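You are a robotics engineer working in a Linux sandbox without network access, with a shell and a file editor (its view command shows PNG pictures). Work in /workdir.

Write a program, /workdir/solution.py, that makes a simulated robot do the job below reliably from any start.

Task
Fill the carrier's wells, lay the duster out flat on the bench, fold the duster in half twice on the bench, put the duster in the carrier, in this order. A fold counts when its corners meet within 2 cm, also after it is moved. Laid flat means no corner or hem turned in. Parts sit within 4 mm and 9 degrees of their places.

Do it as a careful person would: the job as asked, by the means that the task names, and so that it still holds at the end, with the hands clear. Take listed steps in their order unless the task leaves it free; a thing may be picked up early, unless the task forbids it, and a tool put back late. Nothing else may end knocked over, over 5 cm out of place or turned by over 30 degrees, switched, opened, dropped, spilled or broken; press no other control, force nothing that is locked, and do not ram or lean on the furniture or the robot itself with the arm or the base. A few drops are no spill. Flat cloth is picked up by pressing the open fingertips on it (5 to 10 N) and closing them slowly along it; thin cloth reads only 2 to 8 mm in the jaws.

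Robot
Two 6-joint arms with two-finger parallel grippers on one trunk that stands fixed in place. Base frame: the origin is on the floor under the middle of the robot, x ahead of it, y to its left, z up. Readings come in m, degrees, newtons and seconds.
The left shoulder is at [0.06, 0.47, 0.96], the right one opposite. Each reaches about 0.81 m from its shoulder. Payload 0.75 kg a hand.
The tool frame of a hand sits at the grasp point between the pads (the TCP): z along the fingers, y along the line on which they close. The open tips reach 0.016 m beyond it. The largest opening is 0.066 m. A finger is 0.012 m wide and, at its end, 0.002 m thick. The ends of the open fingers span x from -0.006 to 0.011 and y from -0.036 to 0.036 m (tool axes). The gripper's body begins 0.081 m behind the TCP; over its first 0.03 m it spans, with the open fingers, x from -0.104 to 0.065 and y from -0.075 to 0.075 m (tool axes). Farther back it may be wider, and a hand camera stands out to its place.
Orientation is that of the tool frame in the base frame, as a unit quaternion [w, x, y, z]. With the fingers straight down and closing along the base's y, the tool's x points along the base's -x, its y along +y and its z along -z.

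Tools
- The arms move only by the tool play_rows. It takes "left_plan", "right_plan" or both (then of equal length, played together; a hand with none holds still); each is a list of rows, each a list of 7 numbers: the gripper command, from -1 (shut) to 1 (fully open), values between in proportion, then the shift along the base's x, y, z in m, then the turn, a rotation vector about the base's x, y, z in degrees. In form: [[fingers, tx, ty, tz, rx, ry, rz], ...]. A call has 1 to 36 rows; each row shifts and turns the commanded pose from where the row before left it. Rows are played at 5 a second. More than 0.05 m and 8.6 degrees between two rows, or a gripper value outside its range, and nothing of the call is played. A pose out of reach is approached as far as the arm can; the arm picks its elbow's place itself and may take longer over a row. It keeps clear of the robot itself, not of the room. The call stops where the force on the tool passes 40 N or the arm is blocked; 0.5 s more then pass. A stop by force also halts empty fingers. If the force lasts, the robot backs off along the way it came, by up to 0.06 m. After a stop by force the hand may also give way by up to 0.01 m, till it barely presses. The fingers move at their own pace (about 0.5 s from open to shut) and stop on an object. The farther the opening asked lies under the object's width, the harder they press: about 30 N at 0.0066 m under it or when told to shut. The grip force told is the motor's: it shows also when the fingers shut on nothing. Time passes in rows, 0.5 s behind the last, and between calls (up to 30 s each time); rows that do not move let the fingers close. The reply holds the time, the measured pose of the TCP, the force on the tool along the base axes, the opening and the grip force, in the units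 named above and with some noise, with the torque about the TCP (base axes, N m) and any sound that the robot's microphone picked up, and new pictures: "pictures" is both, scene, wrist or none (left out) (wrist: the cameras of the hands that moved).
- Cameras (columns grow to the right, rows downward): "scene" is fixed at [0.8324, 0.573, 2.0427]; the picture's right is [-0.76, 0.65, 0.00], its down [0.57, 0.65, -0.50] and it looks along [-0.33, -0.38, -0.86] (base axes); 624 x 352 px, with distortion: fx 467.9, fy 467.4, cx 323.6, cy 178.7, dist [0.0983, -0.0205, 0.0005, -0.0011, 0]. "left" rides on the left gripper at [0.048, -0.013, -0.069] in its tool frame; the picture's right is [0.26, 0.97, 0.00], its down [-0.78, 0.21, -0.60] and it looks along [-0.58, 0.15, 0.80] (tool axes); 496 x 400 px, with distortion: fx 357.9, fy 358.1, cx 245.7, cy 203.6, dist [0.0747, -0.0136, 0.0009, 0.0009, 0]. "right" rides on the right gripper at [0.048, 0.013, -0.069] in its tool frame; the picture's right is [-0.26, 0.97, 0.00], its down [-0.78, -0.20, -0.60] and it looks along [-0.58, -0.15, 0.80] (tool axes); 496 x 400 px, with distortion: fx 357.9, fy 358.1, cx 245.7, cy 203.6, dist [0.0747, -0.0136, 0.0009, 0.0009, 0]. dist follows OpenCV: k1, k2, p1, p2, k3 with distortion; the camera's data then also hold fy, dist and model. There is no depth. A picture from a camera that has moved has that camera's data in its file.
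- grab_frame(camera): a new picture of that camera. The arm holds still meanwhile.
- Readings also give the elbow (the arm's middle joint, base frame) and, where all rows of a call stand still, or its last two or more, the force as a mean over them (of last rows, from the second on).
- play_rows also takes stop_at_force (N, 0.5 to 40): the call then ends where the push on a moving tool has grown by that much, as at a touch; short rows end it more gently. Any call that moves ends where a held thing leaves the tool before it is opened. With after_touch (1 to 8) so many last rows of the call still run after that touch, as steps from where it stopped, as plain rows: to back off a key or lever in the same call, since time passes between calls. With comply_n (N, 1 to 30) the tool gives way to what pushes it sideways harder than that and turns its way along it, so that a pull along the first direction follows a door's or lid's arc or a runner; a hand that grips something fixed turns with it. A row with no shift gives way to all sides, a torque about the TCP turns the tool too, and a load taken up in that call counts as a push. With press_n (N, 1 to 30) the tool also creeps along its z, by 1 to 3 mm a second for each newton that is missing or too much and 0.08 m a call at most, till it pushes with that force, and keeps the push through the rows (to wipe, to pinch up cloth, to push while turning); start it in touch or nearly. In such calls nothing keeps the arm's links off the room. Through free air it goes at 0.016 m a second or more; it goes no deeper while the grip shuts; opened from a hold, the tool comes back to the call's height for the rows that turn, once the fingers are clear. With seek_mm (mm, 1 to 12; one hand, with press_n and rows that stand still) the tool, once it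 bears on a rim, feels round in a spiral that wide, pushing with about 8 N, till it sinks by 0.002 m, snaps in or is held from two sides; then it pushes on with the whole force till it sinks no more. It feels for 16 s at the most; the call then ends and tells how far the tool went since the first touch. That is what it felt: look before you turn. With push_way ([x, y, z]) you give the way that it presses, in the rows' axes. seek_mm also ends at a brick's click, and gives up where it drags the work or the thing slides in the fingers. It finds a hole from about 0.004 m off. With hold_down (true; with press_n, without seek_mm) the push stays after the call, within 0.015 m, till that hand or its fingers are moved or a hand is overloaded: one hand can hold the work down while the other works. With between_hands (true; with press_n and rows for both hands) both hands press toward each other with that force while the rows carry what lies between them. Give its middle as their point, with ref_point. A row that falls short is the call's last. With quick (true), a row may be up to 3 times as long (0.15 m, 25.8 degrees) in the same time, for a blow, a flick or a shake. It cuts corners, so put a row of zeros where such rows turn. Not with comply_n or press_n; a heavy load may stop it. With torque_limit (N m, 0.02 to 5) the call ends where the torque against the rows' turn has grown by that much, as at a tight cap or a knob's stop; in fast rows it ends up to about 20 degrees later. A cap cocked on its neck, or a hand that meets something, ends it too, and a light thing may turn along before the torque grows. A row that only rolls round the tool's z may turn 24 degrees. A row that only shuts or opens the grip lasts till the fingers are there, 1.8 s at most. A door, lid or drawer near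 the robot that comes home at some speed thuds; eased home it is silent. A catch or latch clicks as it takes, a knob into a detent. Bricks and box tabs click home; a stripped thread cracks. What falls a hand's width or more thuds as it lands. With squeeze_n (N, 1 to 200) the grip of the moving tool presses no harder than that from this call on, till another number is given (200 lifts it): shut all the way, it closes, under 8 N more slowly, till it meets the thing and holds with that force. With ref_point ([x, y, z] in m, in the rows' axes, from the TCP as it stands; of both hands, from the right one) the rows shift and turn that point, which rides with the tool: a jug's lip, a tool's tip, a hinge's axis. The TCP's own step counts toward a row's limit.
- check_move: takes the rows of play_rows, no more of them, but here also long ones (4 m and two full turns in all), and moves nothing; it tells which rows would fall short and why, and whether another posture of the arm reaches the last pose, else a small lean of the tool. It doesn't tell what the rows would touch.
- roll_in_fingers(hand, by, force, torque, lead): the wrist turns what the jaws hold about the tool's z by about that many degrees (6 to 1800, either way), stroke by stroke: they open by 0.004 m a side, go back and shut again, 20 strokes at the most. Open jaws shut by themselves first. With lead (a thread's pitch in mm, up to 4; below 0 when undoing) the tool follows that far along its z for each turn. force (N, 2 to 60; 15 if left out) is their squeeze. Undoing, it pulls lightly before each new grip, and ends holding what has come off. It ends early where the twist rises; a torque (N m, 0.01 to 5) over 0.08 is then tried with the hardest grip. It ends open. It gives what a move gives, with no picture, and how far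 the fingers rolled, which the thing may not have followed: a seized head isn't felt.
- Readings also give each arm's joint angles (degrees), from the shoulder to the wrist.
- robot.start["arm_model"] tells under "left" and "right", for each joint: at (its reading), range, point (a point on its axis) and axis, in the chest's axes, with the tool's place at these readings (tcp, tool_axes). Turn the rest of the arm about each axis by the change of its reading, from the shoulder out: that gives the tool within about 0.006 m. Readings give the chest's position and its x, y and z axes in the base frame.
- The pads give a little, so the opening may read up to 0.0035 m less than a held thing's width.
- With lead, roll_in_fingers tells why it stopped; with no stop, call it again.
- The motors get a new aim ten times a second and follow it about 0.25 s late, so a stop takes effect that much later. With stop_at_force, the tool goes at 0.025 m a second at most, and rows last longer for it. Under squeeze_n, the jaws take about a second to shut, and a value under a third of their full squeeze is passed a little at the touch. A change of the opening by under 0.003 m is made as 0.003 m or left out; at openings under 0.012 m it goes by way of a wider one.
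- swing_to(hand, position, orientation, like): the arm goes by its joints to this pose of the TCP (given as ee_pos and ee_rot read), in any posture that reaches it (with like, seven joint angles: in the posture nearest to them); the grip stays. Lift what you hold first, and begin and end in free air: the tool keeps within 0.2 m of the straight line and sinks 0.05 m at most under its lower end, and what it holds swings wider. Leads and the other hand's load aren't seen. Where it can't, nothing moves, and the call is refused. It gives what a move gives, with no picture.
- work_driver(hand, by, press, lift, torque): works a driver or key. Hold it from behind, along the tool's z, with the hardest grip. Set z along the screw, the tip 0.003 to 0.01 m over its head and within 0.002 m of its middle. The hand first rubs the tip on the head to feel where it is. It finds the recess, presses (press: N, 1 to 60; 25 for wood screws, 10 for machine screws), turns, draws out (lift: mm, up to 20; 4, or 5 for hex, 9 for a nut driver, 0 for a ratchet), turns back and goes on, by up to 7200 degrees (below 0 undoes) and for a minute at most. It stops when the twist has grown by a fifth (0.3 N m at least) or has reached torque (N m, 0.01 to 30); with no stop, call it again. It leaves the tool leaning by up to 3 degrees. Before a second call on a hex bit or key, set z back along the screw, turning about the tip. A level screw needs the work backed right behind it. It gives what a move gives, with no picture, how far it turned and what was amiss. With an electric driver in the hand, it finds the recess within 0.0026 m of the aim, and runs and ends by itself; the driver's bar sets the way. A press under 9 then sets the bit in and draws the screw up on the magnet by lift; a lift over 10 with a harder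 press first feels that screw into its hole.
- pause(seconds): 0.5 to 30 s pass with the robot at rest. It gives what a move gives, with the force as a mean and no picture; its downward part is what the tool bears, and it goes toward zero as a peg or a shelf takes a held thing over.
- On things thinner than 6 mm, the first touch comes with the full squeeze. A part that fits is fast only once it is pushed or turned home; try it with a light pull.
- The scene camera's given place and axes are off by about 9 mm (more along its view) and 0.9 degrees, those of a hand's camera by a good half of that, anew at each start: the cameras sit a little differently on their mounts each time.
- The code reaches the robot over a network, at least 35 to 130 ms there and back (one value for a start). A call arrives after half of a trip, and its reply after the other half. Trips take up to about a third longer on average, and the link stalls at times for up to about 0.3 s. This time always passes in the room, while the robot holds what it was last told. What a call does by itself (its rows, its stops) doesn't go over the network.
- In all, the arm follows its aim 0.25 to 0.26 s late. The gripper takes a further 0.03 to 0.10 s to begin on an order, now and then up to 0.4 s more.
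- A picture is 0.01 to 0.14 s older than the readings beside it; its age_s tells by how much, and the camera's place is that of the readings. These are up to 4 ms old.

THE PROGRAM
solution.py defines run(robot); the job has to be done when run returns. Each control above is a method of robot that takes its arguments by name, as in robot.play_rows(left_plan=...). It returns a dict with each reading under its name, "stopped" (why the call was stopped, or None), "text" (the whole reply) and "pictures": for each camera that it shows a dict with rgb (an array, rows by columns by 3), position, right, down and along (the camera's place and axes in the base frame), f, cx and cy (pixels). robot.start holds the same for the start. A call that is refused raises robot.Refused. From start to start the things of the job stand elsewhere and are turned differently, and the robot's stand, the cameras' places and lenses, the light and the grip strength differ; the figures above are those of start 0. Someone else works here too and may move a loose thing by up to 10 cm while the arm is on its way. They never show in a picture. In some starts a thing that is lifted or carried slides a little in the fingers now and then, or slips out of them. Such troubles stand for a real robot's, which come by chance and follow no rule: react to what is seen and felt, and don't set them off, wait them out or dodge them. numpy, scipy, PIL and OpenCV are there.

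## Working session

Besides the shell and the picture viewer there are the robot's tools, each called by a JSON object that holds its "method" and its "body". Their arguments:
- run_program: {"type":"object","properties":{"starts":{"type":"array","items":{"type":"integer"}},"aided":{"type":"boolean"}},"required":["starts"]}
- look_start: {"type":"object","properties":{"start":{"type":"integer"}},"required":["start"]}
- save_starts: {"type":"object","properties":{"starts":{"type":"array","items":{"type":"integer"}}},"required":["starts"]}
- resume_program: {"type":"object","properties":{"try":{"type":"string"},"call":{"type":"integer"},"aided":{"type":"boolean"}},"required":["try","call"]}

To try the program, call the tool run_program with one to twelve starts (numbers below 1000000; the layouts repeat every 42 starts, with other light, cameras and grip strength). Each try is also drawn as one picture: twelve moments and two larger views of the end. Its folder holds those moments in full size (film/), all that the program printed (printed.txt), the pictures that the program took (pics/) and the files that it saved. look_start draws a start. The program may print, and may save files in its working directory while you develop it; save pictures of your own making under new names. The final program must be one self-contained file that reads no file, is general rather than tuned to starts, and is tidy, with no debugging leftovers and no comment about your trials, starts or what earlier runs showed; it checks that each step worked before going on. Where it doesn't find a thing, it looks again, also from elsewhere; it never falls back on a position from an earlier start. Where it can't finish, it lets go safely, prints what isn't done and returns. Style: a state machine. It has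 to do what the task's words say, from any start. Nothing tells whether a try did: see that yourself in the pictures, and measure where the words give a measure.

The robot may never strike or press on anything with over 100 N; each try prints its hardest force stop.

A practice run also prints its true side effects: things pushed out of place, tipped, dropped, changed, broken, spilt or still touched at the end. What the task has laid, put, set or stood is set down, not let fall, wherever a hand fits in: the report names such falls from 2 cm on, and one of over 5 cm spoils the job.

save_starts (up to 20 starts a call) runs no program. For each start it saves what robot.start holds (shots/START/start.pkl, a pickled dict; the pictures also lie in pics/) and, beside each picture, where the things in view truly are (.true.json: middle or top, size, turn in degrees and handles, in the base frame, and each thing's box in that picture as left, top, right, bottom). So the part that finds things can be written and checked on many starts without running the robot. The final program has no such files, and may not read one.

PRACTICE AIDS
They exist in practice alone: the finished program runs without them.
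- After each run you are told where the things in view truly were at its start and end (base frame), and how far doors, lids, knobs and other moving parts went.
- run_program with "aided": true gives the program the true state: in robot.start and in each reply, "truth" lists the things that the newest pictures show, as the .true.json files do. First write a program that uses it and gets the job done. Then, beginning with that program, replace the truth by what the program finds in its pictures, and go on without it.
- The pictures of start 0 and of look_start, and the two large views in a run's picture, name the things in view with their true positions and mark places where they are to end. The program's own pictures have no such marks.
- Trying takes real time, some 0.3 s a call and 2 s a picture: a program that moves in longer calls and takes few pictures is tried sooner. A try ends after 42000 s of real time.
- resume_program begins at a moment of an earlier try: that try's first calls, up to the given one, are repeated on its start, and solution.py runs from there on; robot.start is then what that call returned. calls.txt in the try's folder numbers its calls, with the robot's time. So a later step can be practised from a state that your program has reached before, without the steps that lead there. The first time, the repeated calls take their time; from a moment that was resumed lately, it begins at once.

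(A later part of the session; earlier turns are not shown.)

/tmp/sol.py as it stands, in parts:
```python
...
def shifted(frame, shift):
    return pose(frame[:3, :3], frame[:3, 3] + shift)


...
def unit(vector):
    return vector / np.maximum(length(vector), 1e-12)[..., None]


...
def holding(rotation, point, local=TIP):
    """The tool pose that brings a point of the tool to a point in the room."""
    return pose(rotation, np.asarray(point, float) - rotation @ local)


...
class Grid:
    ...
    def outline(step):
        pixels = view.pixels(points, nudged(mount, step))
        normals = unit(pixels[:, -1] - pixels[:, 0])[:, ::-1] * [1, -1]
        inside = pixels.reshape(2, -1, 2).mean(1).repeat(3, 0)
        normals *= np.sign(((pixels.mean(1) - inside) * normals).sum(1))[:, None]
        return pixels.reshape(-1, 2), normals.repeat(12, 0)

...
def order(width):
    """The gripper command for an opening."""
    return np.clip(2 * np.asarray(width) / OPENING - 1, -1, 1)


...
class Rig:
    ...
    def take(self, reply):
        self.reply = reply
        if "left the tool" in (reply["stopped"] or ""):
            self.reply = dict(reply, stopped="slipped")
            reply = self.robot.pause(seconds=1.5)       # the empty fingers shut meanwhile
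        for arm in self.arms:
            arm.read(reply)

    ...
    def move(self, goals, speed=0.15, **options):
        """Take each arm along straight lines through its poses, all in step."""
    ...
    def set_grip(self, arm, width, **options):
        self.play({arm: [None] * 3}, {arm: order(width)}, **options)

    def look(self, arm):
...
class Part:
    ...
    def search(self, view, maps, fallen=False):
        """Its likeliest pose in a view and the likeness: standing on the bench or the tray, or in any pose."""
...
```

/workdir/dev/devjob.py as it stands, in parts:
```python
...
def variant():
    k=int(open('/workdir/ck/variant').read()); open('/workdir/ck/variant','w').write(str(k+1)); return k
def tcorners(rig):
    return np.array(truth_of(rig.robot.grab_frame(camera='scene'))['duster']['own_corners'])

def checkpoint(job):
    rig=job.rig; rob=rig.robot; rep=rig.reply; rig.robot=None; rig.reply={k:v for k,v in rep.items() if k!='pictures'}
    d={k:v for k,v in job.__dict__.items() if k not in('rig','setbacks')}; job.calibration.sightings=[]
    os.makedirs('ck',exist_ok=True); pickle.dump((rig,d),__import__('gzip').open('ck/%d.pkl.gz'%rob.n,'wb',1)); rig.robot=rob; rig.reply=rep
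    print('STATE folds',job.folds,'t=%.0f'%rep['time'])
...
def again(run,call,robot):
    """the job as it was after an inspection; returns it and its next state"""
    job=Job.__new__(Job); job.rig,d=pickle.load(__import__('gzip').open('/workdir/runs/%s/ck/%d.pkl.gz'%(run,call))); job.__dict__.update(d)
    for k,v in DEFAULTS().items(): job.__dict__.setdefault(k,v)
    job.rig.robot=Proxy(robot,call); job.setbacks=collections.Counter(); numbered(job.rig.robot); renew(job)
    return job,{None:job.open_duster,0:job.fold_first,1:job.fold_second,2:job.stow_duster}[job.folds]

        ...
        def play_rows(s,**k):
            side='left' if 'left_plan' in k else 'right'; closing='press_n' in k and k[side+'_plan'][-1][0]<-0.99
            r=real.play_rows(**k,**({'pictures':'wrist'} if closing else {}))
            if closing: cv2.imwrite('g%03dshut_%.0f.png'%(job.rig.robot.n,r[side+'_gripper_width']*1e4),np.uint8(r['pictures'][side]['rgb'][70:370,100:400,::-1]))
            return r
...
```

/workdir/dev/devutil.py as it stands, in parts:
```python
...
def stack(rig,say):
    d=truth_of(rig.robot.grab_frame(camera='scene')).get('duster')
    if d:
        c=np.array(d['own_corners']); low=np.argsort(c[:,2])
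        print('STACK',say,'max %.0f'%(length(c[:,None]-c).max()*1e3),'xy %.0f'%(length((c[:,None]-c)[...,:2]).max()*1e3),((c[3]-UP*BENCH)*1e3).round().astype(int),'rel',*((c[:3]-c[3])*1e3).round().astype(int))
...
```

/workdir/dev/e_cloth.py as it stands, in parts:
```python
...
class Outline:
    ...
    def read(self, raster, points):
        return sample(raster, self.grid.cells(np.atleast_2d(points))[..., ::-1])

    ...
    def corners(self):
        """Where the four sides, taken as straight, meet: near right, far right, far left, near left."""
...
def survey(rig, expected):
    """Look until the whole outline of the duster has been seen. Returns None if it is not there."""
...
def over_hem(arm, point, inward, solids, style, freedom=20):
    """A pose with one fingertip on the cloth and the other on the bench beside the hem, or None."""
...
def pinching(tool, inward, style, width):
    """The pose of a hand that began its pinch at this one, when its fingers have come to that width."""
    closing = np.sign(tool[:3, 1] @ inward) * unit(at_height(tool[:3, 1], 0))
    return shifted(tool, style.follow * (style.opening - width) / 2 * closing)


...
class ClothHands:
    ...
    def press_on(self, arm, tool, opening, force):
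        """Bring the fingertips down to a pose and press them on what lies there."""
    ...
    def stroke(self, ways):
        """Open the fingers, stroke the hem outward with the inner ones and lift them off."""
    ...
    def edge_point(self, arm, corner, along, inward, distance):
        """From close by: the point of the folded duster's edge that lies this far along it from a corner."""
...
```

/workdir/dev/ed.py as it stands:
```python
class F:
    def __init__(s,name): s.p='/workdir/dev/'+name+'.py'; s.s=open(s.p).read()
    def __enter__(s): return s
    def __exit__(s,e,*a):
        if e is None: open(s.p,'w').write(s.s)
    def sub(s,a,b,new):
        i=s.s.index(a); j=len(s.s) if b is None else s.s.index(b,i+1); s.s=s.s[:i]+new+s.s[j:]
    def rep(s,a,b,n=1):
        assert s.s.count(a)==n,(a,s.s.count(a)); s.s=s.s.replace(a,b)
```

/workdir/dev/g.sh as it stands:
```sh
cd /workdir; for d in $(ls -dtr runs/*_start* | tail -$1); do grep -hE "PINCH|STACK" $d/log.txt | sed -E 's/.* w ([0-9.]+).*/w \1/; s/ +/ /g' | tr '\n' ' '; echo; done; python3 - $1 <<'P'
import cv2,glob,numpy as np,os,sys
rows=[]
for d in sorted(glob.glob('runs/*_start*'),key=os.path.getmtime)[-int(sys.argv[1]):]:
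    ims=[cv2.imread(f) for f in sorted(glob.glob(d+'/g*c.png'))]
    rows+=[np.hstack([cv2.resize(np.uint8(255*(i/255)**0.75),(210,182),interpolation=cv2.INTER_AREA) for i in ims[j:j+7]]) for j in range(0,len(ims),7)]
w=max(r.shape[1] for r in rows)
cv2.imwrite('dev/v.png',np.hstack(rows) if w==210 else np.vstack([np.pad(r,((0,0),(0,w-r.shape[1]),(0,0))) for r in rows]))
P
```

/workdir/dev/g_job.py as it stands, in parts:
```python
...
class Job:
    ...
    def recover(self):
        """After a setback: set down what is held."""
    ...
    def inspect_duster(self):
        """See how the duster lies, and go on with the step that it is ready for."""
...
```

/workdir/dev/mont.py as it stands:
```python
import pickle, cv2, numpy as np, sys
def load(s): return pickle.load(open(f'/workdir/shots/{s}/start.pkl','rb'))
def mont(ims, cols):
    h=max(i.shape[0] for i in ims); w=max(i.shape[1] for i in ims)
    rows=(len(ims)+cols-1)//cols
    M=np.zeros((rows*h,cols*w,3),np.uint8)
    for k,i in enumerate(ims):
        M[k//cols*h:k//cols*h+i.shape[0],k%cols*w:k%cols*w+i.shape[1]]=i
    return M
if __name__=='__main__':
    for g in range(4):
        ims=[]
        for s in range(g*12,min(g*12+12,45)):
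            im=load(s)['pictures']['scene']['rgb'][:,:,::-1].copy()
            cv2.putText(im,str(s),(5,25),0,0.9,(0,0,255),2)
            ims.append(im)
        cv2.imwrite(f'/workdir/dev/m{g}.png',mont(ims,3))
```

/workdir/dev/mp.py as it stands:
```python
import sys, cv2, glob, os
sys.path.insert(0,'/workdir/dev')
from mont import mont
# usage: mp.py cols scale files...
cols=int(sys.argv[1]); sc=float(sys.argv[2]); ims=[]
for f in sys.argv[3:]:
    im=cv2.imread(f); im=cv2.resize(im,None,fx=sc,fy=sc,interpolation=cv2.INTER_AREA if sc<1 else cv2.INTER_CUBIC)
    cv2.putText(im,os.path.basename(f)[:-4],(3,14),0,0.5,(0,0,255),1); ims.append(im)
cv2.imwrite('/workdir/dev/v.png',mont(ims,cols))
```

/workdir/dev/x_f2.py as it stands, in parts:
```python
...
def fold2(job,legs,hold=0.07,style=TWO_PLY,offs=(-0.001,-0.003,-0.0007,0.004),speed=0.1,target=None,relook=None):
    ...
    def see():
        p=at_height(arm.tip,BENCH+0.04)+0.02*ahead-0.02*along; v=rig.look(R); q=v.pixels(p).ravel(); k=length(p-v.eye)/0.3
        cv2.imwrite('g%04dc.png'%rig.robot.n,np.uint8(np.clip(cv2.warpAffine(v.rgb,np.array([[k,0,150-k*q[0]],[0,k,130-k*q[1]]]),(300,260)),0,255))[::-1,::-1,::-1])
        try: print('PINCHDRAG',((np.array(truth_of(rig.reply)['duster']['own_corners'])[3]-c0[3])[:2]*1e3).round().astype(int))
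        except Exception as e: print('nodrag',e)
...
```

```bash
cd /workdir/dev; cat > x_two.py <<'E'
from devjob import *
def crop(rig,arm,rgb=None):
    rgb=rig.look(arm).rgb if rgb is None else rgb
    cv2.imwrite('g%04dc.png'%rig.robot.n,np.uint8(np.clip(rgb[20:260,110:390,::-1],0,255))[::-1,::-1])
def shut(rig,arm,T,Y,style,force=7,step=0.005,cuts=(),first=None):
    widths=np.r_[np.arange(first or style.opening,0.006,-step),0,0]; P=[pinching(T,Y,style,max(w,0.004)) for w in widths]
    rows=[[float(v) for v in (order(w),*gap(a,b)[3:],0,0,0)] for w,a,b in zip(widths[1:],P,P[1:])]
    ks=[0]+[int(np.argmax(widths[1:]<=c+1e-6))+1 for c in cuts]+[len(rows)]
    for a,b in zip(ks,ks[1:]):
        r=rig.robot.play_rows(left_plan=rows[a:b],press_n=force,push_way=DOWN,**({'pictures':'wrist'} if cuts else {})); rig.take(r); arm.grip=rows[b-1][0]
        if cuts: crop(rig,arm,r['pictures']['left']['rgb'])
    if rig.reply['stopped']: rig.set_grip(arm,0)
def trial(job,end,style,lip=0.008,force=7,step=0.005,cuts=(),hold=0.07,fresh=True):
    h=job.hands; rig=job.rig; arm=h.left
    q=(job.outline if fresh else survey(rig,job.outline.middle)).corners(); along=unit(q[3]-q[0]); ahead=np.cross(along,UP); Y=along if end==0 else -along
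    p=h.edge_point(arm,q[end],ahead,Y,hold); T=over_hem(arm,p+(LIP-lip)*Y,Y,h.solids,style)
    h.press_on(arm,T,style.opening,force); shut(rig,arm,T,Y,style,force,step,cuts); w=arm.width
    return T,Y,p,w
def back(job,T,Y,p,pic=True):
    h=job.hands; rig=job.rig; arm=h.left
    rig.move({arm:shifted(arm.tool,UP*0.04+0.02*Y)},speed=0.08); w=arm.width
    if pic: crop(rig,arm)
    rig.move({arm:holding(T[:3,:3],p+0.035*Y+0.014*UP)},speed=0.08); h.stroke({arm:-Y}); return w
E
cat > ../solution.py <<'E'
import sys; sys.path.insert(0,'/workdir/dev')
from x_two import *
@guarded
def run(robot):
    job,st=again('166_start45',282,robot); k=variant()
    style=[TWO_PLY,Pinch(0.066,1.0,2.8)][k]
    for end in (0,3):
        T,Y,p,w=trial(job,end,style,cuts=(0.046,0.036,0.026,0.021,0.016),fresh=end==0); print('PINCHW %.1f %.1f'%(w*1e3,back(job,T,Y,p)*1e3))
E
echo 0 > ../ck/variant
```

```text
(no output)
```

{"method": "resume_program", "body": {"try": "166_start45", "call": 282, "aided": true}}

```text
start 45: the program ran to its end; ended at 515 s after 43 calls; force stops 0; side effects: none; picture: runs/182_start45/film.png
truly, at the start (base frame, m): screen spray middle [0.518, -0.439, 0.796], turned -95.0 degrees; contact cleaner middle [0.529, -0.309, 0.791], turned -95.0 degrees; dusting brush middle [0.539, -0.185, 0.784], turned -95.0 degrees; heat paste middle [0.513, -0.503, 0.767], turned -95.0 degrees; solder dispenser middle [0.523, -0.374, 0.775], turned -95.0 degrees; fuse pack middle [0.534, -0.244, 0.77], turned -95.0 degrees; duster middle [0.478, 0.113, 0.761], its own corners [[0.453, 0.121, 0.741], [0.393, 0.057, 0.761], [0.601, 0.076, 0.741], [0.523, 0.215, 0.742]], 24% lying open; carrier top [0.347, -0.264, 0.744], turned -95.0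 degrees; house-call carrier middle [0.342, -0.329, 0.757], turned -95.0 degrees; long steel tray middle [0.526, -0.344, 0.746], turned -95.0 degrees
truly, at the end (base frame, m): screen spray middle [0.407, -0.414, 0.796], turned -54.0 degrees; contact cleaner middle [0.403, -0.477, 0.791], turned -119.0 degrees; dusting brush middle [0.339, -0.408, 0.784], turned -120.0 degrees; heat paste middle [0.335, -0.472, 0.767], turned 141.0 degrees; solder dispenser middle [0.27, -0.402, 0.775], turned -90.0 degrees; fuse pack middle [0.263, -0.464, 0.77], turned -95.0 degrees; duster middle [0.415, 0.222, 0.743], its own corners [[0.362, 0.4, 0.741], [0.323, 0.072, 0.741], [0.329, 0.058, 0.746], [0.356, 0.389, 0.741]], 50% lying open; bench top [0.535, -0.265, 0.74], turned -95.0 degrees; carrier top [0.348, -0.264, 0.744], turned -95.0 degrees; house-call carrier middle [0.342, -0.329, 0.757], turned -95.0 degrees; folded blue t-shirt middle [0.382, -0.738, 0.769], turned -94.0 degrees; folded blue t-shirt middle [0.388, -0.746, 0.749], turned -96.0 degrees; long steel tray middle [0.526, -0.344, 0.746], turned -95.0 degrees
```

{"method": "resume_program", "body": {"try": "166_start45", "call": 282, "aided": true}}

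```text
start 45: the program ran to its end; ended at 515 s after 42 calls; force stops 0; side effects: none; picture: runs/183_start45/film.png
truly, at the start (base frame, m): screen spray middle [0.518, -0.439, 0.796], turned -95.0 degrees; contact cleaner middle [0.529, -0.309, 0.791], turned -95.0 degrees; dusting brush middle [0.539, -0.185, 0.784], turned -95.0 degrees; heat paste middle [0.513, -0.503, 0.767], turned -95.0 degrees; solder dispenser middle [0.523, -0.374, 0.775], turned -95.0 degrees; fuse pack middle [0.534, -0.244, 0.77], turned -95.0 degrees; duster middle [0.478, 0.113, 0.761], its own corners [[0.453, 0.121, 0.741], [0.393, 0.057, 0.761], [0.601, 0.076, 0.741], [0.523, 0.215, 0.742]], 24% lying open; carrier top [0.347, -0.264, 0.744], turned -95.0 degrees; house-call carrier middle [0.342, -0.329, 0.757], turned -95.0 degrees; long steel tray middle [0.526, -0.344, 0.746], turned -95.0 degrees
truly, at the end (base frame, m): screen spray middle [0.407, -0.414, 0.796], turned -54.0 degrees; contact cleaner middle [0.403, -0.477, 0.791], turned -119.0 degrees; dusting brush middle [0.339, -0.408, 0.784], turned -120.0 degrees; heat paste middle [0.335, -0.472, 0.767], turned 141.0 degrees; solder dispenser middle [0.27, -0.402, 0.775], turned -90.0 degrees; fuse pack middle [0.263, -0.464, 0.77], turned -95.0 degrees; duster middle [0.417, 0.219, 0.743], its own corners [[0.37, 0.394, 0.744], [0.318, 0.07, 0.741], [0.324, 0.058, 0.741], [0.373, 0.39, 0.741]], 50% lying open; bench top [0.535, -0.265, 0.74], turned -95.0 degrees; carrier top [0.348, -0.264, 0.744], turned -95.0 degrees; house-call carrier middle [0.342, -0.329, 0.757], turned -95.0 degrees; folded blue t-shirt middle [0.382, -0.738, 0.769], turned -94.0 degrees; folded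 blue t-shirt middle [0.388, -0.746, 0.749], turned -96.0 degrees; long steel tray middle [0.526, -0.344, 0.746], turned -95.0 degrees
```

```bash
cd /workdir; dev/g.sh 2
```

```text
300 PINCHW 3.0 2.6 325 PINCHW 6.9 2.6 
300 PINCHW 10.2 8.6 324 PINCHW 3.3 3.3 
```

View /workdir/dev/v.png

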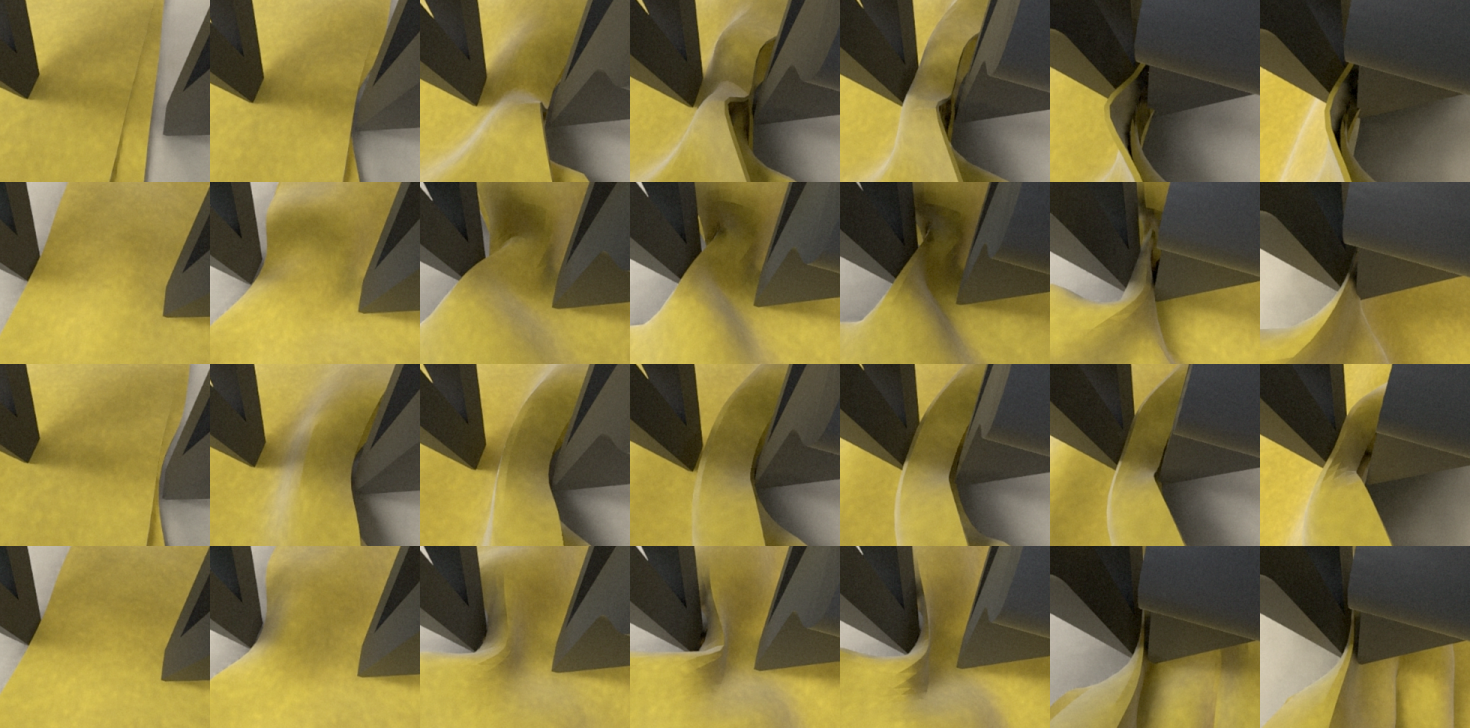

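```bash
cd /workdir/dev; cat >> x_two.py <<'E'
def peck(job,T,Y,style,to,force=7):
    rig=job.rig; arm=rig.left; d=(to-0.004)/2*style.follow*Y
    rig.take(rig.robot.play_rows(left_plan=[[float(v) for v in (order(to),*-d/2,0,0,0)]]*2,press_n=force,push_way=DOWN))
    shut(rig,arm,T,Y,style,force,first=to); return arm.width
E
cat > ../solution.py <<'E'
import sys; sys.path.insert(0,'/workdir/dev')
from x_two import *
@guarded
def run(robot):
    job,st=again('166_start45',282,robot); k=variant()
    for i,(end,op) in enumerate([((0,0.066),(3,0.061),(0,0.056),(3,0.05),(0,0.045)),((0,0.045),(3,0.04),(0,0.061),(3,0.045),(0,0.04))][k]):
        style=Pinch(op,1.0,3.2)
        T,Y,p,w=trial(job,end,style,fresh=i==0); ws=[w]
        for to in (0.02,0.03,0.04):
            if ws[-1]>0.0065: ws.append(peck(job,T,Y,style,to))
        print('PINCHW',end,op,np.round(np.array(ws)*1e3,1),'%.1f;'%(back(job,T,Y,p)*1e3))
E
echo 0 > ../ck/variant
```

```text
(no output)
```

{"method": "resume_program", "body": {"try": "166_start45", "call": 282, "aided": true}}

```text
start 45: the program ran to its end; ended at 612 s after 101 calls; force stops 0; side effects: none; picture: runs/184_start45/film.png
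truly, at the start (base frame, m): screen spray middle [0.518, -0.439, 0.796], turned -95.0 degrees; contact cleaner middle [0.529, -0.309, 0.791], turned -95.0 degrees; dusting brush middle [0.539, -0.185, 0.784], turned -95.0 degrees; heat paste middle [0.513, -0.503, 0.767], turned -95.0 degrees; solder dispenser middle [0.523, -0.374, 0.775], turned -95.0 degrees; fuse pack middle [0.534, -0.244, 0.77], turned -95.0 degrees; duster middle [0.478, 0.113, 0.761], its own corners [[0.453, 0.121, 0.741], [0.393, 0.057, 0.761], [0.601, 0.076, 0.741], [0.523, 0.215, 0.742]], 24% lying open; carrier top [0.347, -0.264, 0.744], turned -95.0 degrees; house-call carrier middle [0.342, -0.329, 0.757], turned -95.0 degrees; long steel tray middle [0.526, -0.344, 0.746], turned -95.0 degrees
truly, at the end (base frame, m): screen spray middle [0.407, -0.414, 0.796], turned -54.0 degrees; contact cleaner middle [0.403, -0.477, 0.791], turned -119.0 degrees; dusting brush middle [0.339, -0.408, 0.784], turned -120.0 degrees; heat paste middle [0.335, -0.472, 0.767], turned 141.0 degrees; solder dispenser middle [0.27, -0.402, 0.775], turned -90.0 degrees; fuse pack middle [0.263, -0.464, 0.77], turned -95.0 degrees; duster middle [0.4, 0.172, 0.743], its own corners [[0.349, 0.349, 0.742], [0.311, 0.024, 0.745], [0.308, 0.014, 0.741], [0.352, 0.348, 0.741]], 50% lying open; bench top [0.535, -0.265, 0.74], turned -95.0 degrees; carrier top [0.348, -0.264, 0.744], turned -95.0 degrees; house-call carrier middle [0.342, -0.329, 0.757], turned -95.0 degrees; folded blue t-shirt middle [0.382, -0.738, 0.769], turned -94.0 degrees; folded blue t-shirt middle [0.388, -0.746, 0.749], turned -96.0 degrees; long steel tray middle [0.526, -0.344, 0.746], turned -95.0 degrees
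```

{"method": "resume_program", "body": {"try": "166_start45", "call": 282, "aided": true}}

```text
start 45: the program ran to its end; ended at 599 s after 91 calls; force stops 0; side effects: none; picture: runs/185_start45/film.png
truly, at the start (base frame, m): screen spray middle [0.518, -0.439, 0.796], turned -95.0 degrees; contact cleaner middle [0.529, -0.309, 0.791], turned -95.0 degrees; dusting brush middle [0.539, -0.185, 0.784], turned -95.0 degrees; heat paste middle [0.513, -0.503, 0.767], turned -95.0 degrees; solder dispenser middle [0.523, -0.374, 0.775], turned -95.0 degrees; fuse pack middle [0.534, -0.244, 0.77], turned -95.0 degrees; duster middle [0.478, 0.113, 0.761], its own corners [[0.453, 0.121, 0.741], [0.393, 0.057, 0.761], [0.601, 0.076, 0.741], [0.523, 0.215, 0.742]], 24% lying open; carrier top [0.347, -0.264, 0.744], turned -95.0 degrees; house-call carrier middle [0.342, -0.329, 0.757], turned -95.0 degrees; long steel tray middle [0.526, -0.344, 0.746], turned -95.0 degrees
truly, at the end (base frame, m): screen spray middle [0.407, -0.414, 0.796], turned -54.0 degrees; contact cleaner middle [0.403, -0.477, 0.791], turned -119.0 degrees; dusting brush middle [0.339, -0.408, 0.784], turned -120.0 degrees; heat paste middle [0.335, -0.472, 0.767], turned 141.0 degrees; solder dispenser middle [0.27, -0.402, 0.775], turned -90.0 degrees; fuse pack middle [0.263, -0.464, 0.77], turned -95.0 degrees; duster middle [0.412, 0.177, 0.743], its own corners [[0.359, 0.353, 0.741], [0.319, 0.027, 0.741], [0.322, 0.017, 0.744], [0.353, 0.348, 0.741]], 50% lying open; bench top [0.535, -0.265, 0.74], turned -95.0 degrees; carrier top [0.348, -0.264, 0.744], turned -95.0 degrees; house-call carrier middle [0.342, -0.329, 0.757], turned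 -95.0 degrees; folded blue t-shirt middle [0.382, -0.738, 0.769], turned -94.0 degrees; folded blue t-shirt middle [0.388, -0.746, 0.749], turned -96.0 degrees; long steel tray middle [0.526, -0.344, 0.746], turned -95.0 degrees
```

```bash
cd /workdir; dev/g.sh 2
```

```text
301 PINCHW 0 0.066 [ 8.9 8.9 11.2 10.9] 10.9; 320 PINCHW 3 0.061 [3.] 3.0; 345 PINCHW 0 0.056 [ 7.6 7.6 10.6 4. ] 3.6; 364 PINCHW 3 0.05 [4.6] 4.0; 383 PINCHW 0 0.045 [3.] 3.0; 
295 PINCHW 0 0.045 [2.6] 2.6; 314 PINCHW 3 0.04 [3.3] 2.6; 333 PINCHW 0 0.061 [2.6] 2.6; 354 PINCHW 3 0.045 [2.6] 2.6; 373 PINCHW 0 0.04 [2.6] 2.6; 
```

View /workdir/dev/v.png

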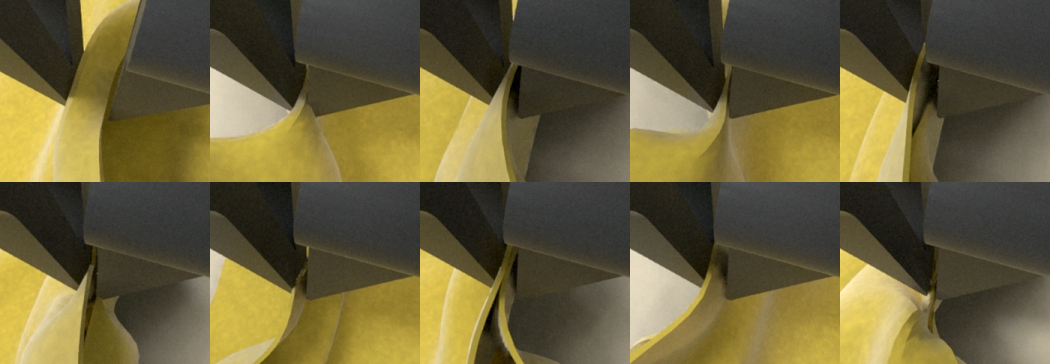

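```bash
cd /workdir/dev; cat > /tmp/e.py <<'E'
from ed import F
with F('e_cloth') as f:
    f.rep("Pinch(0.056, 1.0, 3.2, 0.007)","Pinch(0.045, 1.0, 3.2, 0.007)")
    f.rep("[(0.07, 0.02, 0.055, 0, 5), (0.085, 0.043, 0.066, -10, 15)])","[(0.062, 0.012, 0.055, 0, 0)])")
    f.rep("for inset in (0.008, 0.012, 0.016)","for inset in (0.01, 0.014, 0.018)")
    f.rep("[(0.125, 0.048, 0.08, -30, 25)]","[(0.08, 0.027, 0.07, -10, 10), (0.12, 0.033, 0.085, -30, 20)]")
    f.rep("[(-0.16, 0.045, 0.085, -50, 30), (-0.125, 0.022, 0.076, -50, 15), (-0.097, 0, 0.066, -40, 0), (-0.069, 0, 0.052, -30, 0)]","[(-0.16, 0.03, 0.088, -50, 25), (-0.125, 0.012, 0.078, -50, 10), (-0.092, 0, 0.066, -40, 0), (-0.064, 0, 0.052, -30, 0)]")
    f.rep("(-0.035, 0, 0.018, -30, 0)","(-0.03, 0, 0.018, -30, 0)")
E
PYTHONPATH=. python3 /tmp/e.py; cat > f.sh <<'E'
cd /workdir; D=$(ls -dtr runs/*_start* | tail -$1); for d in $D; do grep -hE "STACK |DRAGGED|BEHIND|SPREAD|SHAPE|STATE|PINCH|CRASH|: " $d/log.txt | sed -E 's/^[0-9]+ +//; s/PINCH.* w /w /; s/ +/ /g; s/(DRAGGED \[[^]]*\]).*/\1/; s/SHAPE area [0-9.]+//; s/ at \[.*//; s/\.( |\])/\1/g' | tr '\n' ' '; echo; done; python3 dev/mp.py 6 ${2:-0.55} $(for d in $D; do ls $d/top*_[2N]*.png; done)
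E
chmod +x f.sh
```

```text
(no output)
```

{"method": "resume_program", "body": {"try": "166_start45", "call": 282, "aided": true}}

```text
start 45: the program ran to its end; ended at 453 s after 0 calls; force stops 0; side effects: none; picture: runs/186_start45/film.png
truly, at the start (base frame, m): screen spray middle [0.518, -0.439, 0.796], turned -95.0 degrees; contact cleaner middle [0.529, -0.309, 0.791], turned -95.0 degrees; dusting brush middle [0.539, -0.185, 0.784], turned -95.0 degrees; heat paste middle [0.513, -0.503, 0.767], turned -95.0 degrees; solder dispenser middle [0.523, -0.374, 0.775], turned -95.0 degrees; fuse pack middle [0.534, -0.244, 0.77], turned -95.0 degrees; duster middle [0.478, 0.113, 0.761], its own corners [[0.453, 0.121, 0.741], [0.393, 0.057, 0.761], [0.601, 0.076, 0.741], [0.523, 0.215, 0.742]], 24% lying open; carrier top [0.347, -0.264, 0.744], turned -95.0 degrees; house-call carrier middle [0.342, -0.329, 0.757], turned -95.0 degrees; long steel tray middle [0.526, -0.344, 0.746], turned -95.0 degrees
truly, at the end (base frame, m): screen spray middle [0.407, -0.414, 0.796], turned -54.0 degrees; contact cleaner middle [0.403, -0.477, 0.791], turned -119.0 degrees; dusting brush middle [0.339, -0.408, 0.784], turned -120.0 degrees; heat paste middle [0.335, -0.472, 0.767], turned 141.0 degrees; solder dispenser middle [0.27, -0.402, 0.775], turned -90.0 degrees; fuse pack middle [0.263, -0.464, 0.77], turned -95.0 degrees; duster middle [0.414, 0.202, 0.743], its own corners [[0.354, 0.375, 0.743], [0.321, 0.054, 0.741], [0.321, 0.038, 0.745], [0.354, 0.375, 0.741]], 51% lying open; bench top [0.535, -0.265, 0.74], turned -95.0 degrees; carrier top [0.348, -0.264, 0.744], turned -95.0 degrees; blue plug middle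 [0.333, 0.54, 0.746], turned -95.0 degrees; blue lead middle [0.464, 0.528, 0.743]; house-call carrier middle [0.342, -0.329, 0.757], turned -95.0 degrees; folded blue t-shirt middle [0.382, -0.738, 0.769], turned -94.0 degrees; folded blue t-shirt middle [0.388, -0.746, 0.749], turned -96.0 degrees; long steel tray middle [0.526, -0.344, 0.746], turned -95.0 degrees
282 CRASH Traceback (most recent call last): | File "/workdir/dev/devjob.py", line 61, in run | try: f(robot) | File "solution.py", line 6, in run | for i,(end,op) in enumerate([((0,0.066),(3,0.061),(0,0.056),(3,0.05),(0,0.045)),((0,0.045),(3,0.04),(0,0.061),(3,0.045),(0,0.04))][k]): | IndexError: list index out of range
```

{"method": "resume_program", "body": {"try": "166_start45", "call": 282, "aided": true}}

```text
start 45: the program ran to its end; ended at 453 s after 0 calls; force stops 0; side effects: none; picture: runs/187_start45/film.png
truly, at the start (base frame, m): screen spray middle [0.518, -0.439, 0.796], turned -95.0 degrees; contact cleaner middle [0.529, -0.309, 0.791], turned -95.0 degrees; dusting brush middle [0.539, -0.185, 0.784], turned -95.0 degrees; heat paste middle [0.513, -0.503, 0.767], turned -95.0 degrees; solder dispenser middle [0.523, -0.374, 0.775], turned -95.0 degrees; fuse pack middle [0.534, -0.244, 0.77], turned -95.0 degrees; duster middle [0.478, 0.113, 0.761], its own corners [[0.453, 0.121, 0.741], [0.393, 0.057, 0.761], [0.601, 0.076, 0.741], [0.523, 0.215, 0.742]], 24% lying open; carrier top [0.347, -0.264, 0.744], turned -95.0 degrees; house-call carrier middle [0.342, -0.329, 0.757], turned -95.0 degrees; long steel tray middle [0.526, -0.344, 0.746], turned -95.0 degrees
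truly, at the end (base frame, m): screen spray middle [0.407, -0.414, 0.796], turned -54.0 degrees; contact cleaner middle [0.403, -0.477, 0.791], turned -119.0 degrees; dusting brush middle [0.339, -0.408, 0.784], turned -120.0 degrees; heat paste middle [0.335, -0.472, 0.767], turned 141.0 degrees; solder dispenser middle [0.27, -0.402, 0.775], turned -90.0 degrees; fuse pack middle [0.263, -0.464, 0.77], turned -95.0 degrees; duster middle [0.414, 0.202, 0.743], its own corners [[0.354, 0.375, 0.743], [0.321, 0.054, 0.741], [0.321, 0.038, 0.745], [0.354, 0.375, 0.741]], 51% lying open; bench top [0.535, -0.265, 0.74], turned -95.0 degrees; carrier top [0.348, -0.264, 0.744], turned -95.0 degrees; blue plug middle [0.333, 0.54, 0.746], turned -95.0 degrees; blue lead middle [0.464, 0.528, 0.743]; house-call carrier middle [0.342, -0.329, 0.757], turned -95.0 degrees; folded blue t-shirt middle [0.382, -0.738, 0.769], turned -94.0 degrees; folded blue t-shirt middle [0.388, -0.746, 0.749], turned -96.0 degrees; long steel tray middle [0.526, -0.344, 0.746], turned -95.0 degrees
282 CRASH Traceback (most recent call last): | File "/workdir/dev/devjob.py", line 61, in run | try: f(robot) | File "solution.py", line 6, in run | for i,(end,op) in enumerate([((0,0.066),(3,0.061),(0,0.056),(3,0.05),(0,0.045)),((0,0.045),(3,0.04),(0,0.061),(3,0.045),(0,0.04))][k]): | IndexError: list index out of range
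```

{"method": "resume_program", "body": {"try": "166_start45", "call": 282, "aided": true}}

```text
start 45: the program ran to its end; ended at 453 s after 0 calls; force stops 0; side effects: none; picture: runs/188_start45/film.png
truly, at the start (base frame, m): screen spray middle [0.518, -0.439, 0.796], turned -95.0 degrees; contact cleaner middle [0.529, -0.309, 0.791], turned -95.0 degrees; dusting brush middle [0.539, -0.185, 0.784], turned -95.0 degrees; heat paste middle [0.513, -0.503, 0.767], turned -95.0 degrees; solder dispenser middle [0.523, -0.374, 0.775], turned -95.0 degrees; fuse pack middle [0.534, -0.244, 0.77], turned -95.0 degrees; duster middle [0.478, 0.113, 0.761], its own corners [[0.453, 0.121, 0.741], [0.393, 0.057, 0.761], [0.601, 0.076, 0.741], [0.523, 0.215, 0.742]], 24% lying open; carrier top [0.347, -0.264, 0.744], turned -95.0 degrees; house-call carrier middle [0.342, -0.329, 0.757], turned -95.0 degrees; long steel tray middle [0.526, -0.344, 0.746], turned -95.0 degrees
truly, at the end (base frame, m): screen spray middle [0.407, -0.414, 0.796], turned -54.0 degrees; contact cleaner middle [0.403, -0.477, 0.791], turned -119.0 degrees; dusting brush middle [0.339, -0.408, 0.784], turned -120.0 degrees; heat paste middle [0.335, -0.472, 0.767], turned 141.0 degrees; solder dispenser middle [0.27, -0.402, 0.775], turned -90.0 degrees; fuse pack middle [0.263, -0.464, 0.77], turned -95.0 degrees; duster middle [0.414, 0.202, 0.743], its own corners [[0.354, 0.375, 0.743], [0.321, 0.054, 0.741], [0.321, 0.038, 0.745], [0.354, 0.375, 0.741]], 51% lying open; bench top [0.535, -0.265, 0.74], turned -95.0 degrees; carrier top [0.348, -0.264, 0.744], turned -95.0 degrees; blue plug middle [0.333, 0.54, 0.746], turned -95.0 degrees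; blue lead middle [0.464, 0.528, 0.743]; house-call carrier middle [0.342, -0.329, 0.757], turned -95.0 degrees; folded blue t-shirt middle [0.382, -0.738, 0.769], turned -94.0 degrees; folded blue t-shirt middle [0.388, -0.746, 0.749], turned -96.0 degrees; long steel tray middle [0.526, -0.344, 0.746], turned -95.0 degrees
282 CRASH Traceback (most recent call last): | File "/workdir/dev/devjob.py", line 61, in run | try: f(robot) | File "solution.py", line 6, in run | for i,(end,op) in enumerate([((0,0.066),(3,0.061),(0,0.056),(3,0.05),(0,0.045)),((0,0.045),(3,0.04),(0,0.061),(3,0.045),(0,0.04))][k]): | IndexError: list index out of range
```

```bash
cd /workdir; dev/f.sh 3 0.8
```

```text
ls: cannot access 'runs/186_start45/top*_[2N]*.png': No such file or directory
ls: cannot access 'runs/187_start45/top*_[2N]*.png': No such file or directory
ls: cannot access 'runs/188_start45/top*_[2N]*.png': No such file or directory
Traceback (most recent call last):
  File "/workdir/dev/mp.py", line 9, in <module>
    cv2.imwrite('/workdir/dev/v.png',mont(ims,cols))
                                     ~~~~^^^^^^^^^^
  File "/workdir/dev/mont.py", line 4, in mont
    h=max(i.shape[0] for i in ims); w=max(i.shape[1] for i in ims)
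ValueError: max() iterable argument is empty
```

View /workdir/dev/v.png

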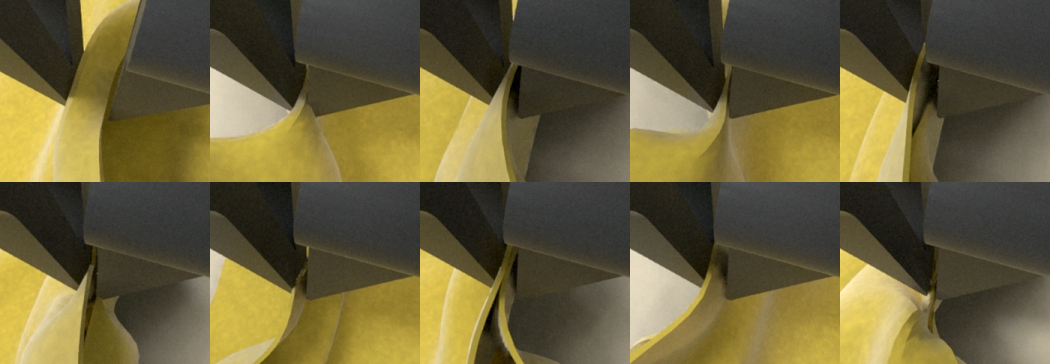

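```bash
cd /workdir/dev; cat > sol_f2.py <<'E'
import sys; sys.path.insert(0,'/workdir/dev')
from devjob import *
@guarded
def run(robot):
    job,st=again('166_start45',282,robot)
    for i in range(3):
        try: st()
        except Setback as e: print('x: %s'%e); job.recover()()
        stack(job.rig,'end'); st=job.inspect_duster()
        if st!=job.fold_second: break
E
cp sol_f2.py ../solution.py; grep -n "TWO_PLY =" e_cloth.py
```

```text
267:ONE_PLY, TWO_PLY = Pinch(0.036, 0.7, 3.2), Pinch(0.045, 1.0, 3.2, 0.007)
```

{"method": "resume_program", "body": {"try": "166_start45", "call": 282, "aided": true}}

```text
start 45: the program ran to its end; ended at 496 s after 25 calls; force stops 0; side effects: none; picture: runs/189_start45/film.png
truly, at the start (base frame, m): screen spray middle [0.518, -0.439, 0.796], turned -95.0 degrees; contact cleaner middle [0.529, -0.309, 0.791], turned -95.0 degrees; dusting brush middle [0.539, -0.185, 0.784], turned -95.0 degrees; heat paste middle [0.513, -0.503, 0.767], turned -95.0 degrees; solder dispenser middle [0.523, -0.374, 0.775], turned -95.0 degrees; fuse pack middle [0.534, -0.244, 0.77], turned -95.0 degrees; duster middle [0.478, 0.113, 0.761], its own corners [[0.453, 0.121, 0.741], [0.393, 0.057, 0.761], [0.601, 0.076, 0.741], [0.523, 0.215, 0.742]], 24% lying open; carrier top [0.347, -0.264, 0.744], turned -95.0 degrees; house-call carrier middle [0.342, -0.329, 0.757], turned -95.0 degrees; long steel tray middle [0.526, -0.344, 0.746], turned -95.0 degrees
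truly, at the end (base frame, m): screen spray middle [0.407, -0.414, 0.796], turned -54.0 degrees; contact cleaner middle [0.403, -0.477, 0.791], turned -119.0 degrees; dusting brush middle [0.339, -0.408, 0.784], turned -120.0 degrees; heat paste middle [0.335, -0.472, 0.767], turned 141.0 degrees; solder dispenser middle [0.27, -0.402, 0.775], turned -90.0 degrees; fuse pack middle [0.263, -0.464, 0.77], turned -95.0 degrees; duster middle [0.415, 0.282, 0.747], its own corners [[0.354, 0.377, 0.742], [0.372, 0.371, 0.752], [0.371, 0.355, 0.76], [0.355, 0.375, 0.741]], 26% lying open; bench top [0.535, -0.265, 0.74], turned -95.0 degrees; carrier top [0.348, -0.264, 0.744], turned -95.0 degrees; house-call carrier middle [0.342, -0.329, 0.757], turned -95.0 degrees; folded blue t-shirt middle [0.382, -0.738, 0.769], turned -94.0 degrees; folded blue t-shirt middle [0.388, -0.746, 0.749], turned -96.0 degrees; long steel tray middle [0.526, -0.344, 0.746], turned -95.0 degrees
```

{"method": "resume_program", "body": {"try": "166_start45", "call": 282, "aided": true}}

```text
start 45: the program ran to its end; ended at 499 s after 27 calls; force stops 0; side effects: none; picture: runs/190_start45/film.png
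truly, at the start (base frame, m): screen spray middle [0.518, -0.439, 0.796], turned -95.0 degrees; contact cleaner middle [0.529, -0.309, 0.791], turned -95.0 degrees; dusting brush middle [0.539, -0.185, 0.784], turned -95.0 degrees; heat paste middle [0.513, -0.503, 0.767], turned -95.0 degrees; solder dispenser middle [0.523, -0.374, 0.775], turned -95.0 degrees; fuse pack middle [0.534, -0.244, 0.77], turned -95.0 degrees; duster middle [0.478, 0.113, 0.761], its own corners [[0.453, 0.121, 0.741], [0.393, 0.057, 0.761], [0.601, 0.076, 0.741], [0.523, 0.215, 0.742]], 24% lying open; carrier top [0.347, -0.264, 0.744], turned -95.0 degrees; house-call carrier middle [0.342, -0.329, 0.757], turned -95.0 degrees; long steel tray middle [0.526, -0.344, 0.746], turned -95.0 degrees
truly, at the end (base frame, m): screen spray middle [0.407, -0.414, 0.796], turned -54.0 degrees; contact cleaner middle [0.403, -0.477, 0.791], turned -119.0 degrees; dusting brush middle [0.339, -0.408, 0.784], turned -120.0 degrees; heat paste middle [0.335, -0.472, 0.767], turned 141.0 degrees; solder dispenser middle [0.27, -0.402, 0.775], turned -90.0 degrees; fuse pack middle [0.263, -0.464, 0.77], turned -95.0 degrees; duster middle [0.42, 0.277, 0.747], its own corners [[0.349, 0.362, 0.743], [0.366, 0.366, 0.754], [0.364, 0.369, 0.757], [0.35, 0.36, 0.741]], 25% lying open; bench top [0.535, -0.265, 0.74], turned -95.0 degrees; carrier top [0.348, -0.264, 0.744], turned -95.0 degrees; blue lead middle [0.464, 0.528, 0.743]; house-call carrier middle [0.342, -0.329, 0.757], turned -95.0 degrees; folded blue t-shirt middle [0.382, -0.738, 0.769], turned -94.0 degrees; folded blue t-shirt middle [0.388, -0.746, 0.749], turned -96.0 degrees; long steel tray middle [0.526, -0.344, 0.746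], turned -95.0 degrees
```

```bash
cd /workdir; dev/f.sh 2 0.8
```

```text
w 2.6  BEHIND 0 51 DRAGGED [ -6 -18] STACK end max 33 xy 28 [355 375 1] rel [-1 2 1] [17 -4 11] [ 16 -20 19]  sides [171 167 170 175] corners [-9 -5 -3 -5] strays [-4 -2 -2 -5] [3 3 2 3] STATE folds None t=496 
w 2.6  BEHIND 5 52 DRAGGED [ -4 -15] STACK end max 23 xy 17 [350 360 1] rel [-1 2 2] [16 6 13] [14 9 16]  sides [173 159 163 172] corners [-8 -6 2 -9] strays [-4 -3 -5 -3] [3 4 5 4] SPREAD 3 19 STATE folds None t=499 
```

View /workdir/dev/v.png

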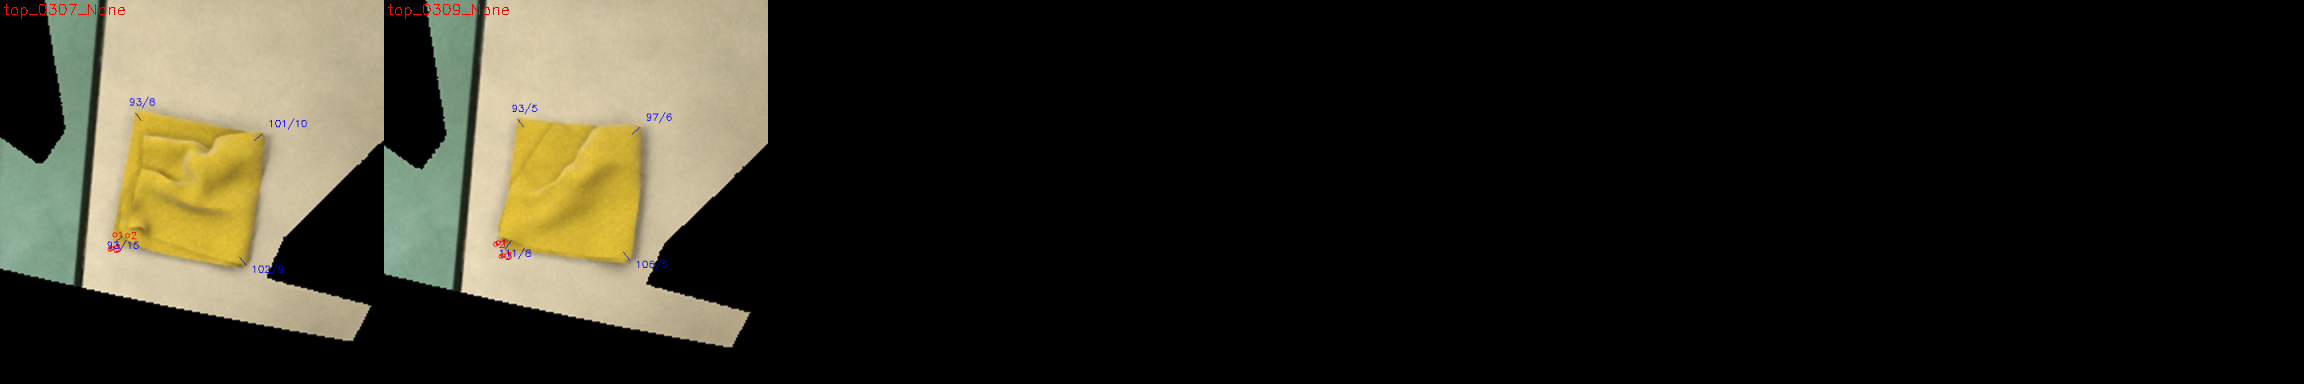

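```bash
cd /workdir/dev; cat > t61.py <<'E'
import glob,re
for r in sorted(glob.glob('/workdir/runs/1[0-9][0-9]*')):
    try: L=open(r+'/log.txt').read().split('\n')
    except: continue
    for i,l in enumerate(L):
        m=re.search(r'PINCH l .*tip \[ ?([-\d.]+) +([-\d.]+).* w ([\d.]+)',l)
        if m and 0.33<float(m[1])<0.43 and 0.02<float(m[2])<0.11 and float(m[3])>2:
            nxt=[x for x in L[i+1:i+22] if 'TRUE' in x or 'STACK' in x]
            if nxt and not any('PINCH r' in x for x in L[max(0,i-4):i]):
                s=re.sub(r'pairs\(.*?\)|TRUE |STACK |open |rel.*| z \[.*','',nxt[0]); print(r[14:17]+'/'+r.split('start')[-1],'w',m[3],re.sub(r'\.( |\])',r'\1',' '.join(s.split()[1:])),end='; ')
E
python3 t61.py; sed -i 's/python3 dev\/mp.py 6/python3 dev\/mp.py ${3:-4}/' f.sh
```

```text
118/13 w 5.4 folded max 23 xy 23 [278 256 1]; 120/13 w 3.8 folded max 38 xy 38 [275 238 1]; 121/13 w 4.5 over max 112 xy 87 [280 268 1]; 126/13 w 12.5 pinched max 17 xy 16 [283 226 1]; 127/13 w 3.0 low max 61 xy 48 [296 347 1]; 128/13 w 4.6 low max 65 xy 50 [294 354 1]; 138/13 w 4.3 low max 82 xy 77 [301 368 1]; 139/21 w 3.8 0.26 top 0.769 [26 26 56 18 51 32]; 139/3 w 8.6 0.33 top 0.791 [ 5 50 125 167 54 164]; 141/21 w 6.1 0.27 top 0.76 [6 7 5 3 5 8]; 153/34 w 8.6 0.27 top 0.764 [ 9 9 20 5 17 12]; 165/0 w 3.1 0.26 top 0.76 [ 5 10 16 5 12 10]; 166/45 w 3.0 0.25 top 0.776 [26 9 23 2 25 25]; 166/46 w 4.4 0.27 top 0.76 [13 11 15 5 12 12]; 167/45 w 3.0 0.27 top 0.783 [21 10 27 2 27 22]; 168/45 w 4.6 0.25 top 0.773 [14 10 17 2 17 15]; 169/45 w 8.6 0.24 top 0.773 [19 12 27 3 28 18]; 170/45 w 7.3 end max 19 xy 18 [350 364 1]; 171/45 w 4.3 end max 21 xy 19 [342 349 1]; 172/45 w 4.6 end max 20 xy 19 [345 357 1]; 173/45 w 4.6 end max 16 xy 14 [351 367 1]; 174/45 w 4.6 end max 14 xy 10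 [346 359 1]; 175/45 w 5.6 end max 14 xy 14 [350 365 1]; 176/45 w 3.3 end max 23 xy 12 [347 352 1]; 177/45 w 6.3 end max 18 xy 17 [352 368 1]; 178/45 w 4.0 end max 16 xy 12 [342 355 1]; 179/45 w 10.9 end max 195 xy 195 [359 393 1]; 180/45 w 11.2 end max 333 xy 333 [346 341 1]; 181/45 w 2.6 end max 37 xy 33 [343 346 1]; 189/45 w 2.6 end max 33 xy 28 [355 375 1]; 190/45 w 2.6 end max 23 xy 17 [350 360 1]; 
```

```bash
cd /workdir/dev; sed -i 's/holding(T\[:3,:3\],p+0.035\*Y+0.014\*UP)/holding(T[:3,:3],p+0.046*Y+0.013*UP)/' x_two.py; cat > ../solution.py <<'E'
import sys; sys.path.insert(0,'/workdir/dev')
from x_two import *
@guarded
def run(robot):
    job,st=again('166_start45',282,robot); k=variant()
    for i,(end,op,step) in enumerate([((0,0.056,0.01),(3,0.056,0.01),(0,0.056,0.01),(3,0.05,0.01),(0,0.05,0.01)),((0,0.056,0.02),(3,0.056,0.02),(0,0.056,0.02),(3,0.064,0.02),(0,0.064,0.02))][k]):
        style=Pinch(op,1.0,3.2)
        T,Y,p,w=trial(job,end,style,fresh=i==0,step=step)
        print('PINCHW',end,op,step,'%.1f %.1f'%(w*1e3,back(job,T,Y,p)*1e3),'y %.0f;'%(1e3*tcorners(job.rig)[3,1]))
E
echo 0 > ../ck/variant
```

```text
(no output)
```

{"method": "resume_program", "body": {"try": "166_start45", "call": 282, "aided": true}}

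```text
start 45: the program ran to its end; ended at 589 s after 94 calls; force stops 0; side effects: none; picture: runs/191_start45/film.png
truly, at the start (base frame, m): screen spray middle [0.518, -0.439, 0.796], turned -95.0 degrees; contact cleaner middle [0.529, -0.309, 0.791], turned -95.0 degrees; dusting brush middle [0.539, -0.185, 0.784], turned -95.0 degrees; heat paste middle [0.513, -0.503, 0.767], turned -95.0 degrees; solder dispenser middle [0.523, -0.374, 0.775], turned -95.0 degrees; fuse pack middle [0.534, -0.244, 0.77], turned -95.0 degrees; duster middle [0.478, 0.113, 0.761], its own corners [[0.453, 0.121, 0.741], [0.393, 0.057, 0.761], [0.601, 0.076, 0.741], [0.523, 0.215, 0.742]], 24% lying open; carrier top [0.347, -0.264, 0.744], turned -95.0 degrees; house-call carrier middle [0.342, -0.329, 0.757], turned -95.0 degrees; long steel tray middle [0.526, -0.344, 0.746], turned -95.0 degrees
truly, at the end (base frame, m): screen spray middle [0.407, -0.414, 0.796], turned -54.0 degrees; contact cleaner middle [0.403, -0.477, 0.791], turned -119.0 degrees; dusting brush middle [0.339, -0.408, 0.784], turned -120.0 degrees; heat paste middle [0.335, -0.472, 0.767], turned 141.0 degrees; solder dispenser middle [0.27, -0.402, 0.775], turned -90.0 degrees; fuse pack middle [0.263, -0.464, 0.77], turned -95.0 degrees; duster middle [0.404, 0.166, 0.743], its own corners [[0.337, 0.336, 0.741], [0.323, 0.009, 0.741], [0.325, 0.001, 0.745], [0.341, 0.336, 0.741]], 49% lying open; bench top [0.535, -0.265, 0.74], turned -95.0 degrees; carrier top [0.348, -0.264, 0.744], turned -95.0 degrees; house-call carrier middle [0.342, -0.329, 0.757], turned -95.0 degrees; folded blue t-shirt middle [0.382, -0.738, 0.769], turned -94.0 degrees; folded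 blue t-shirt middle [0.388, -0.746, 0.749], turned -96.0 degrees; long steel tray middle [0.526, -0.344, 0.746], turned -95.0 degrees
```

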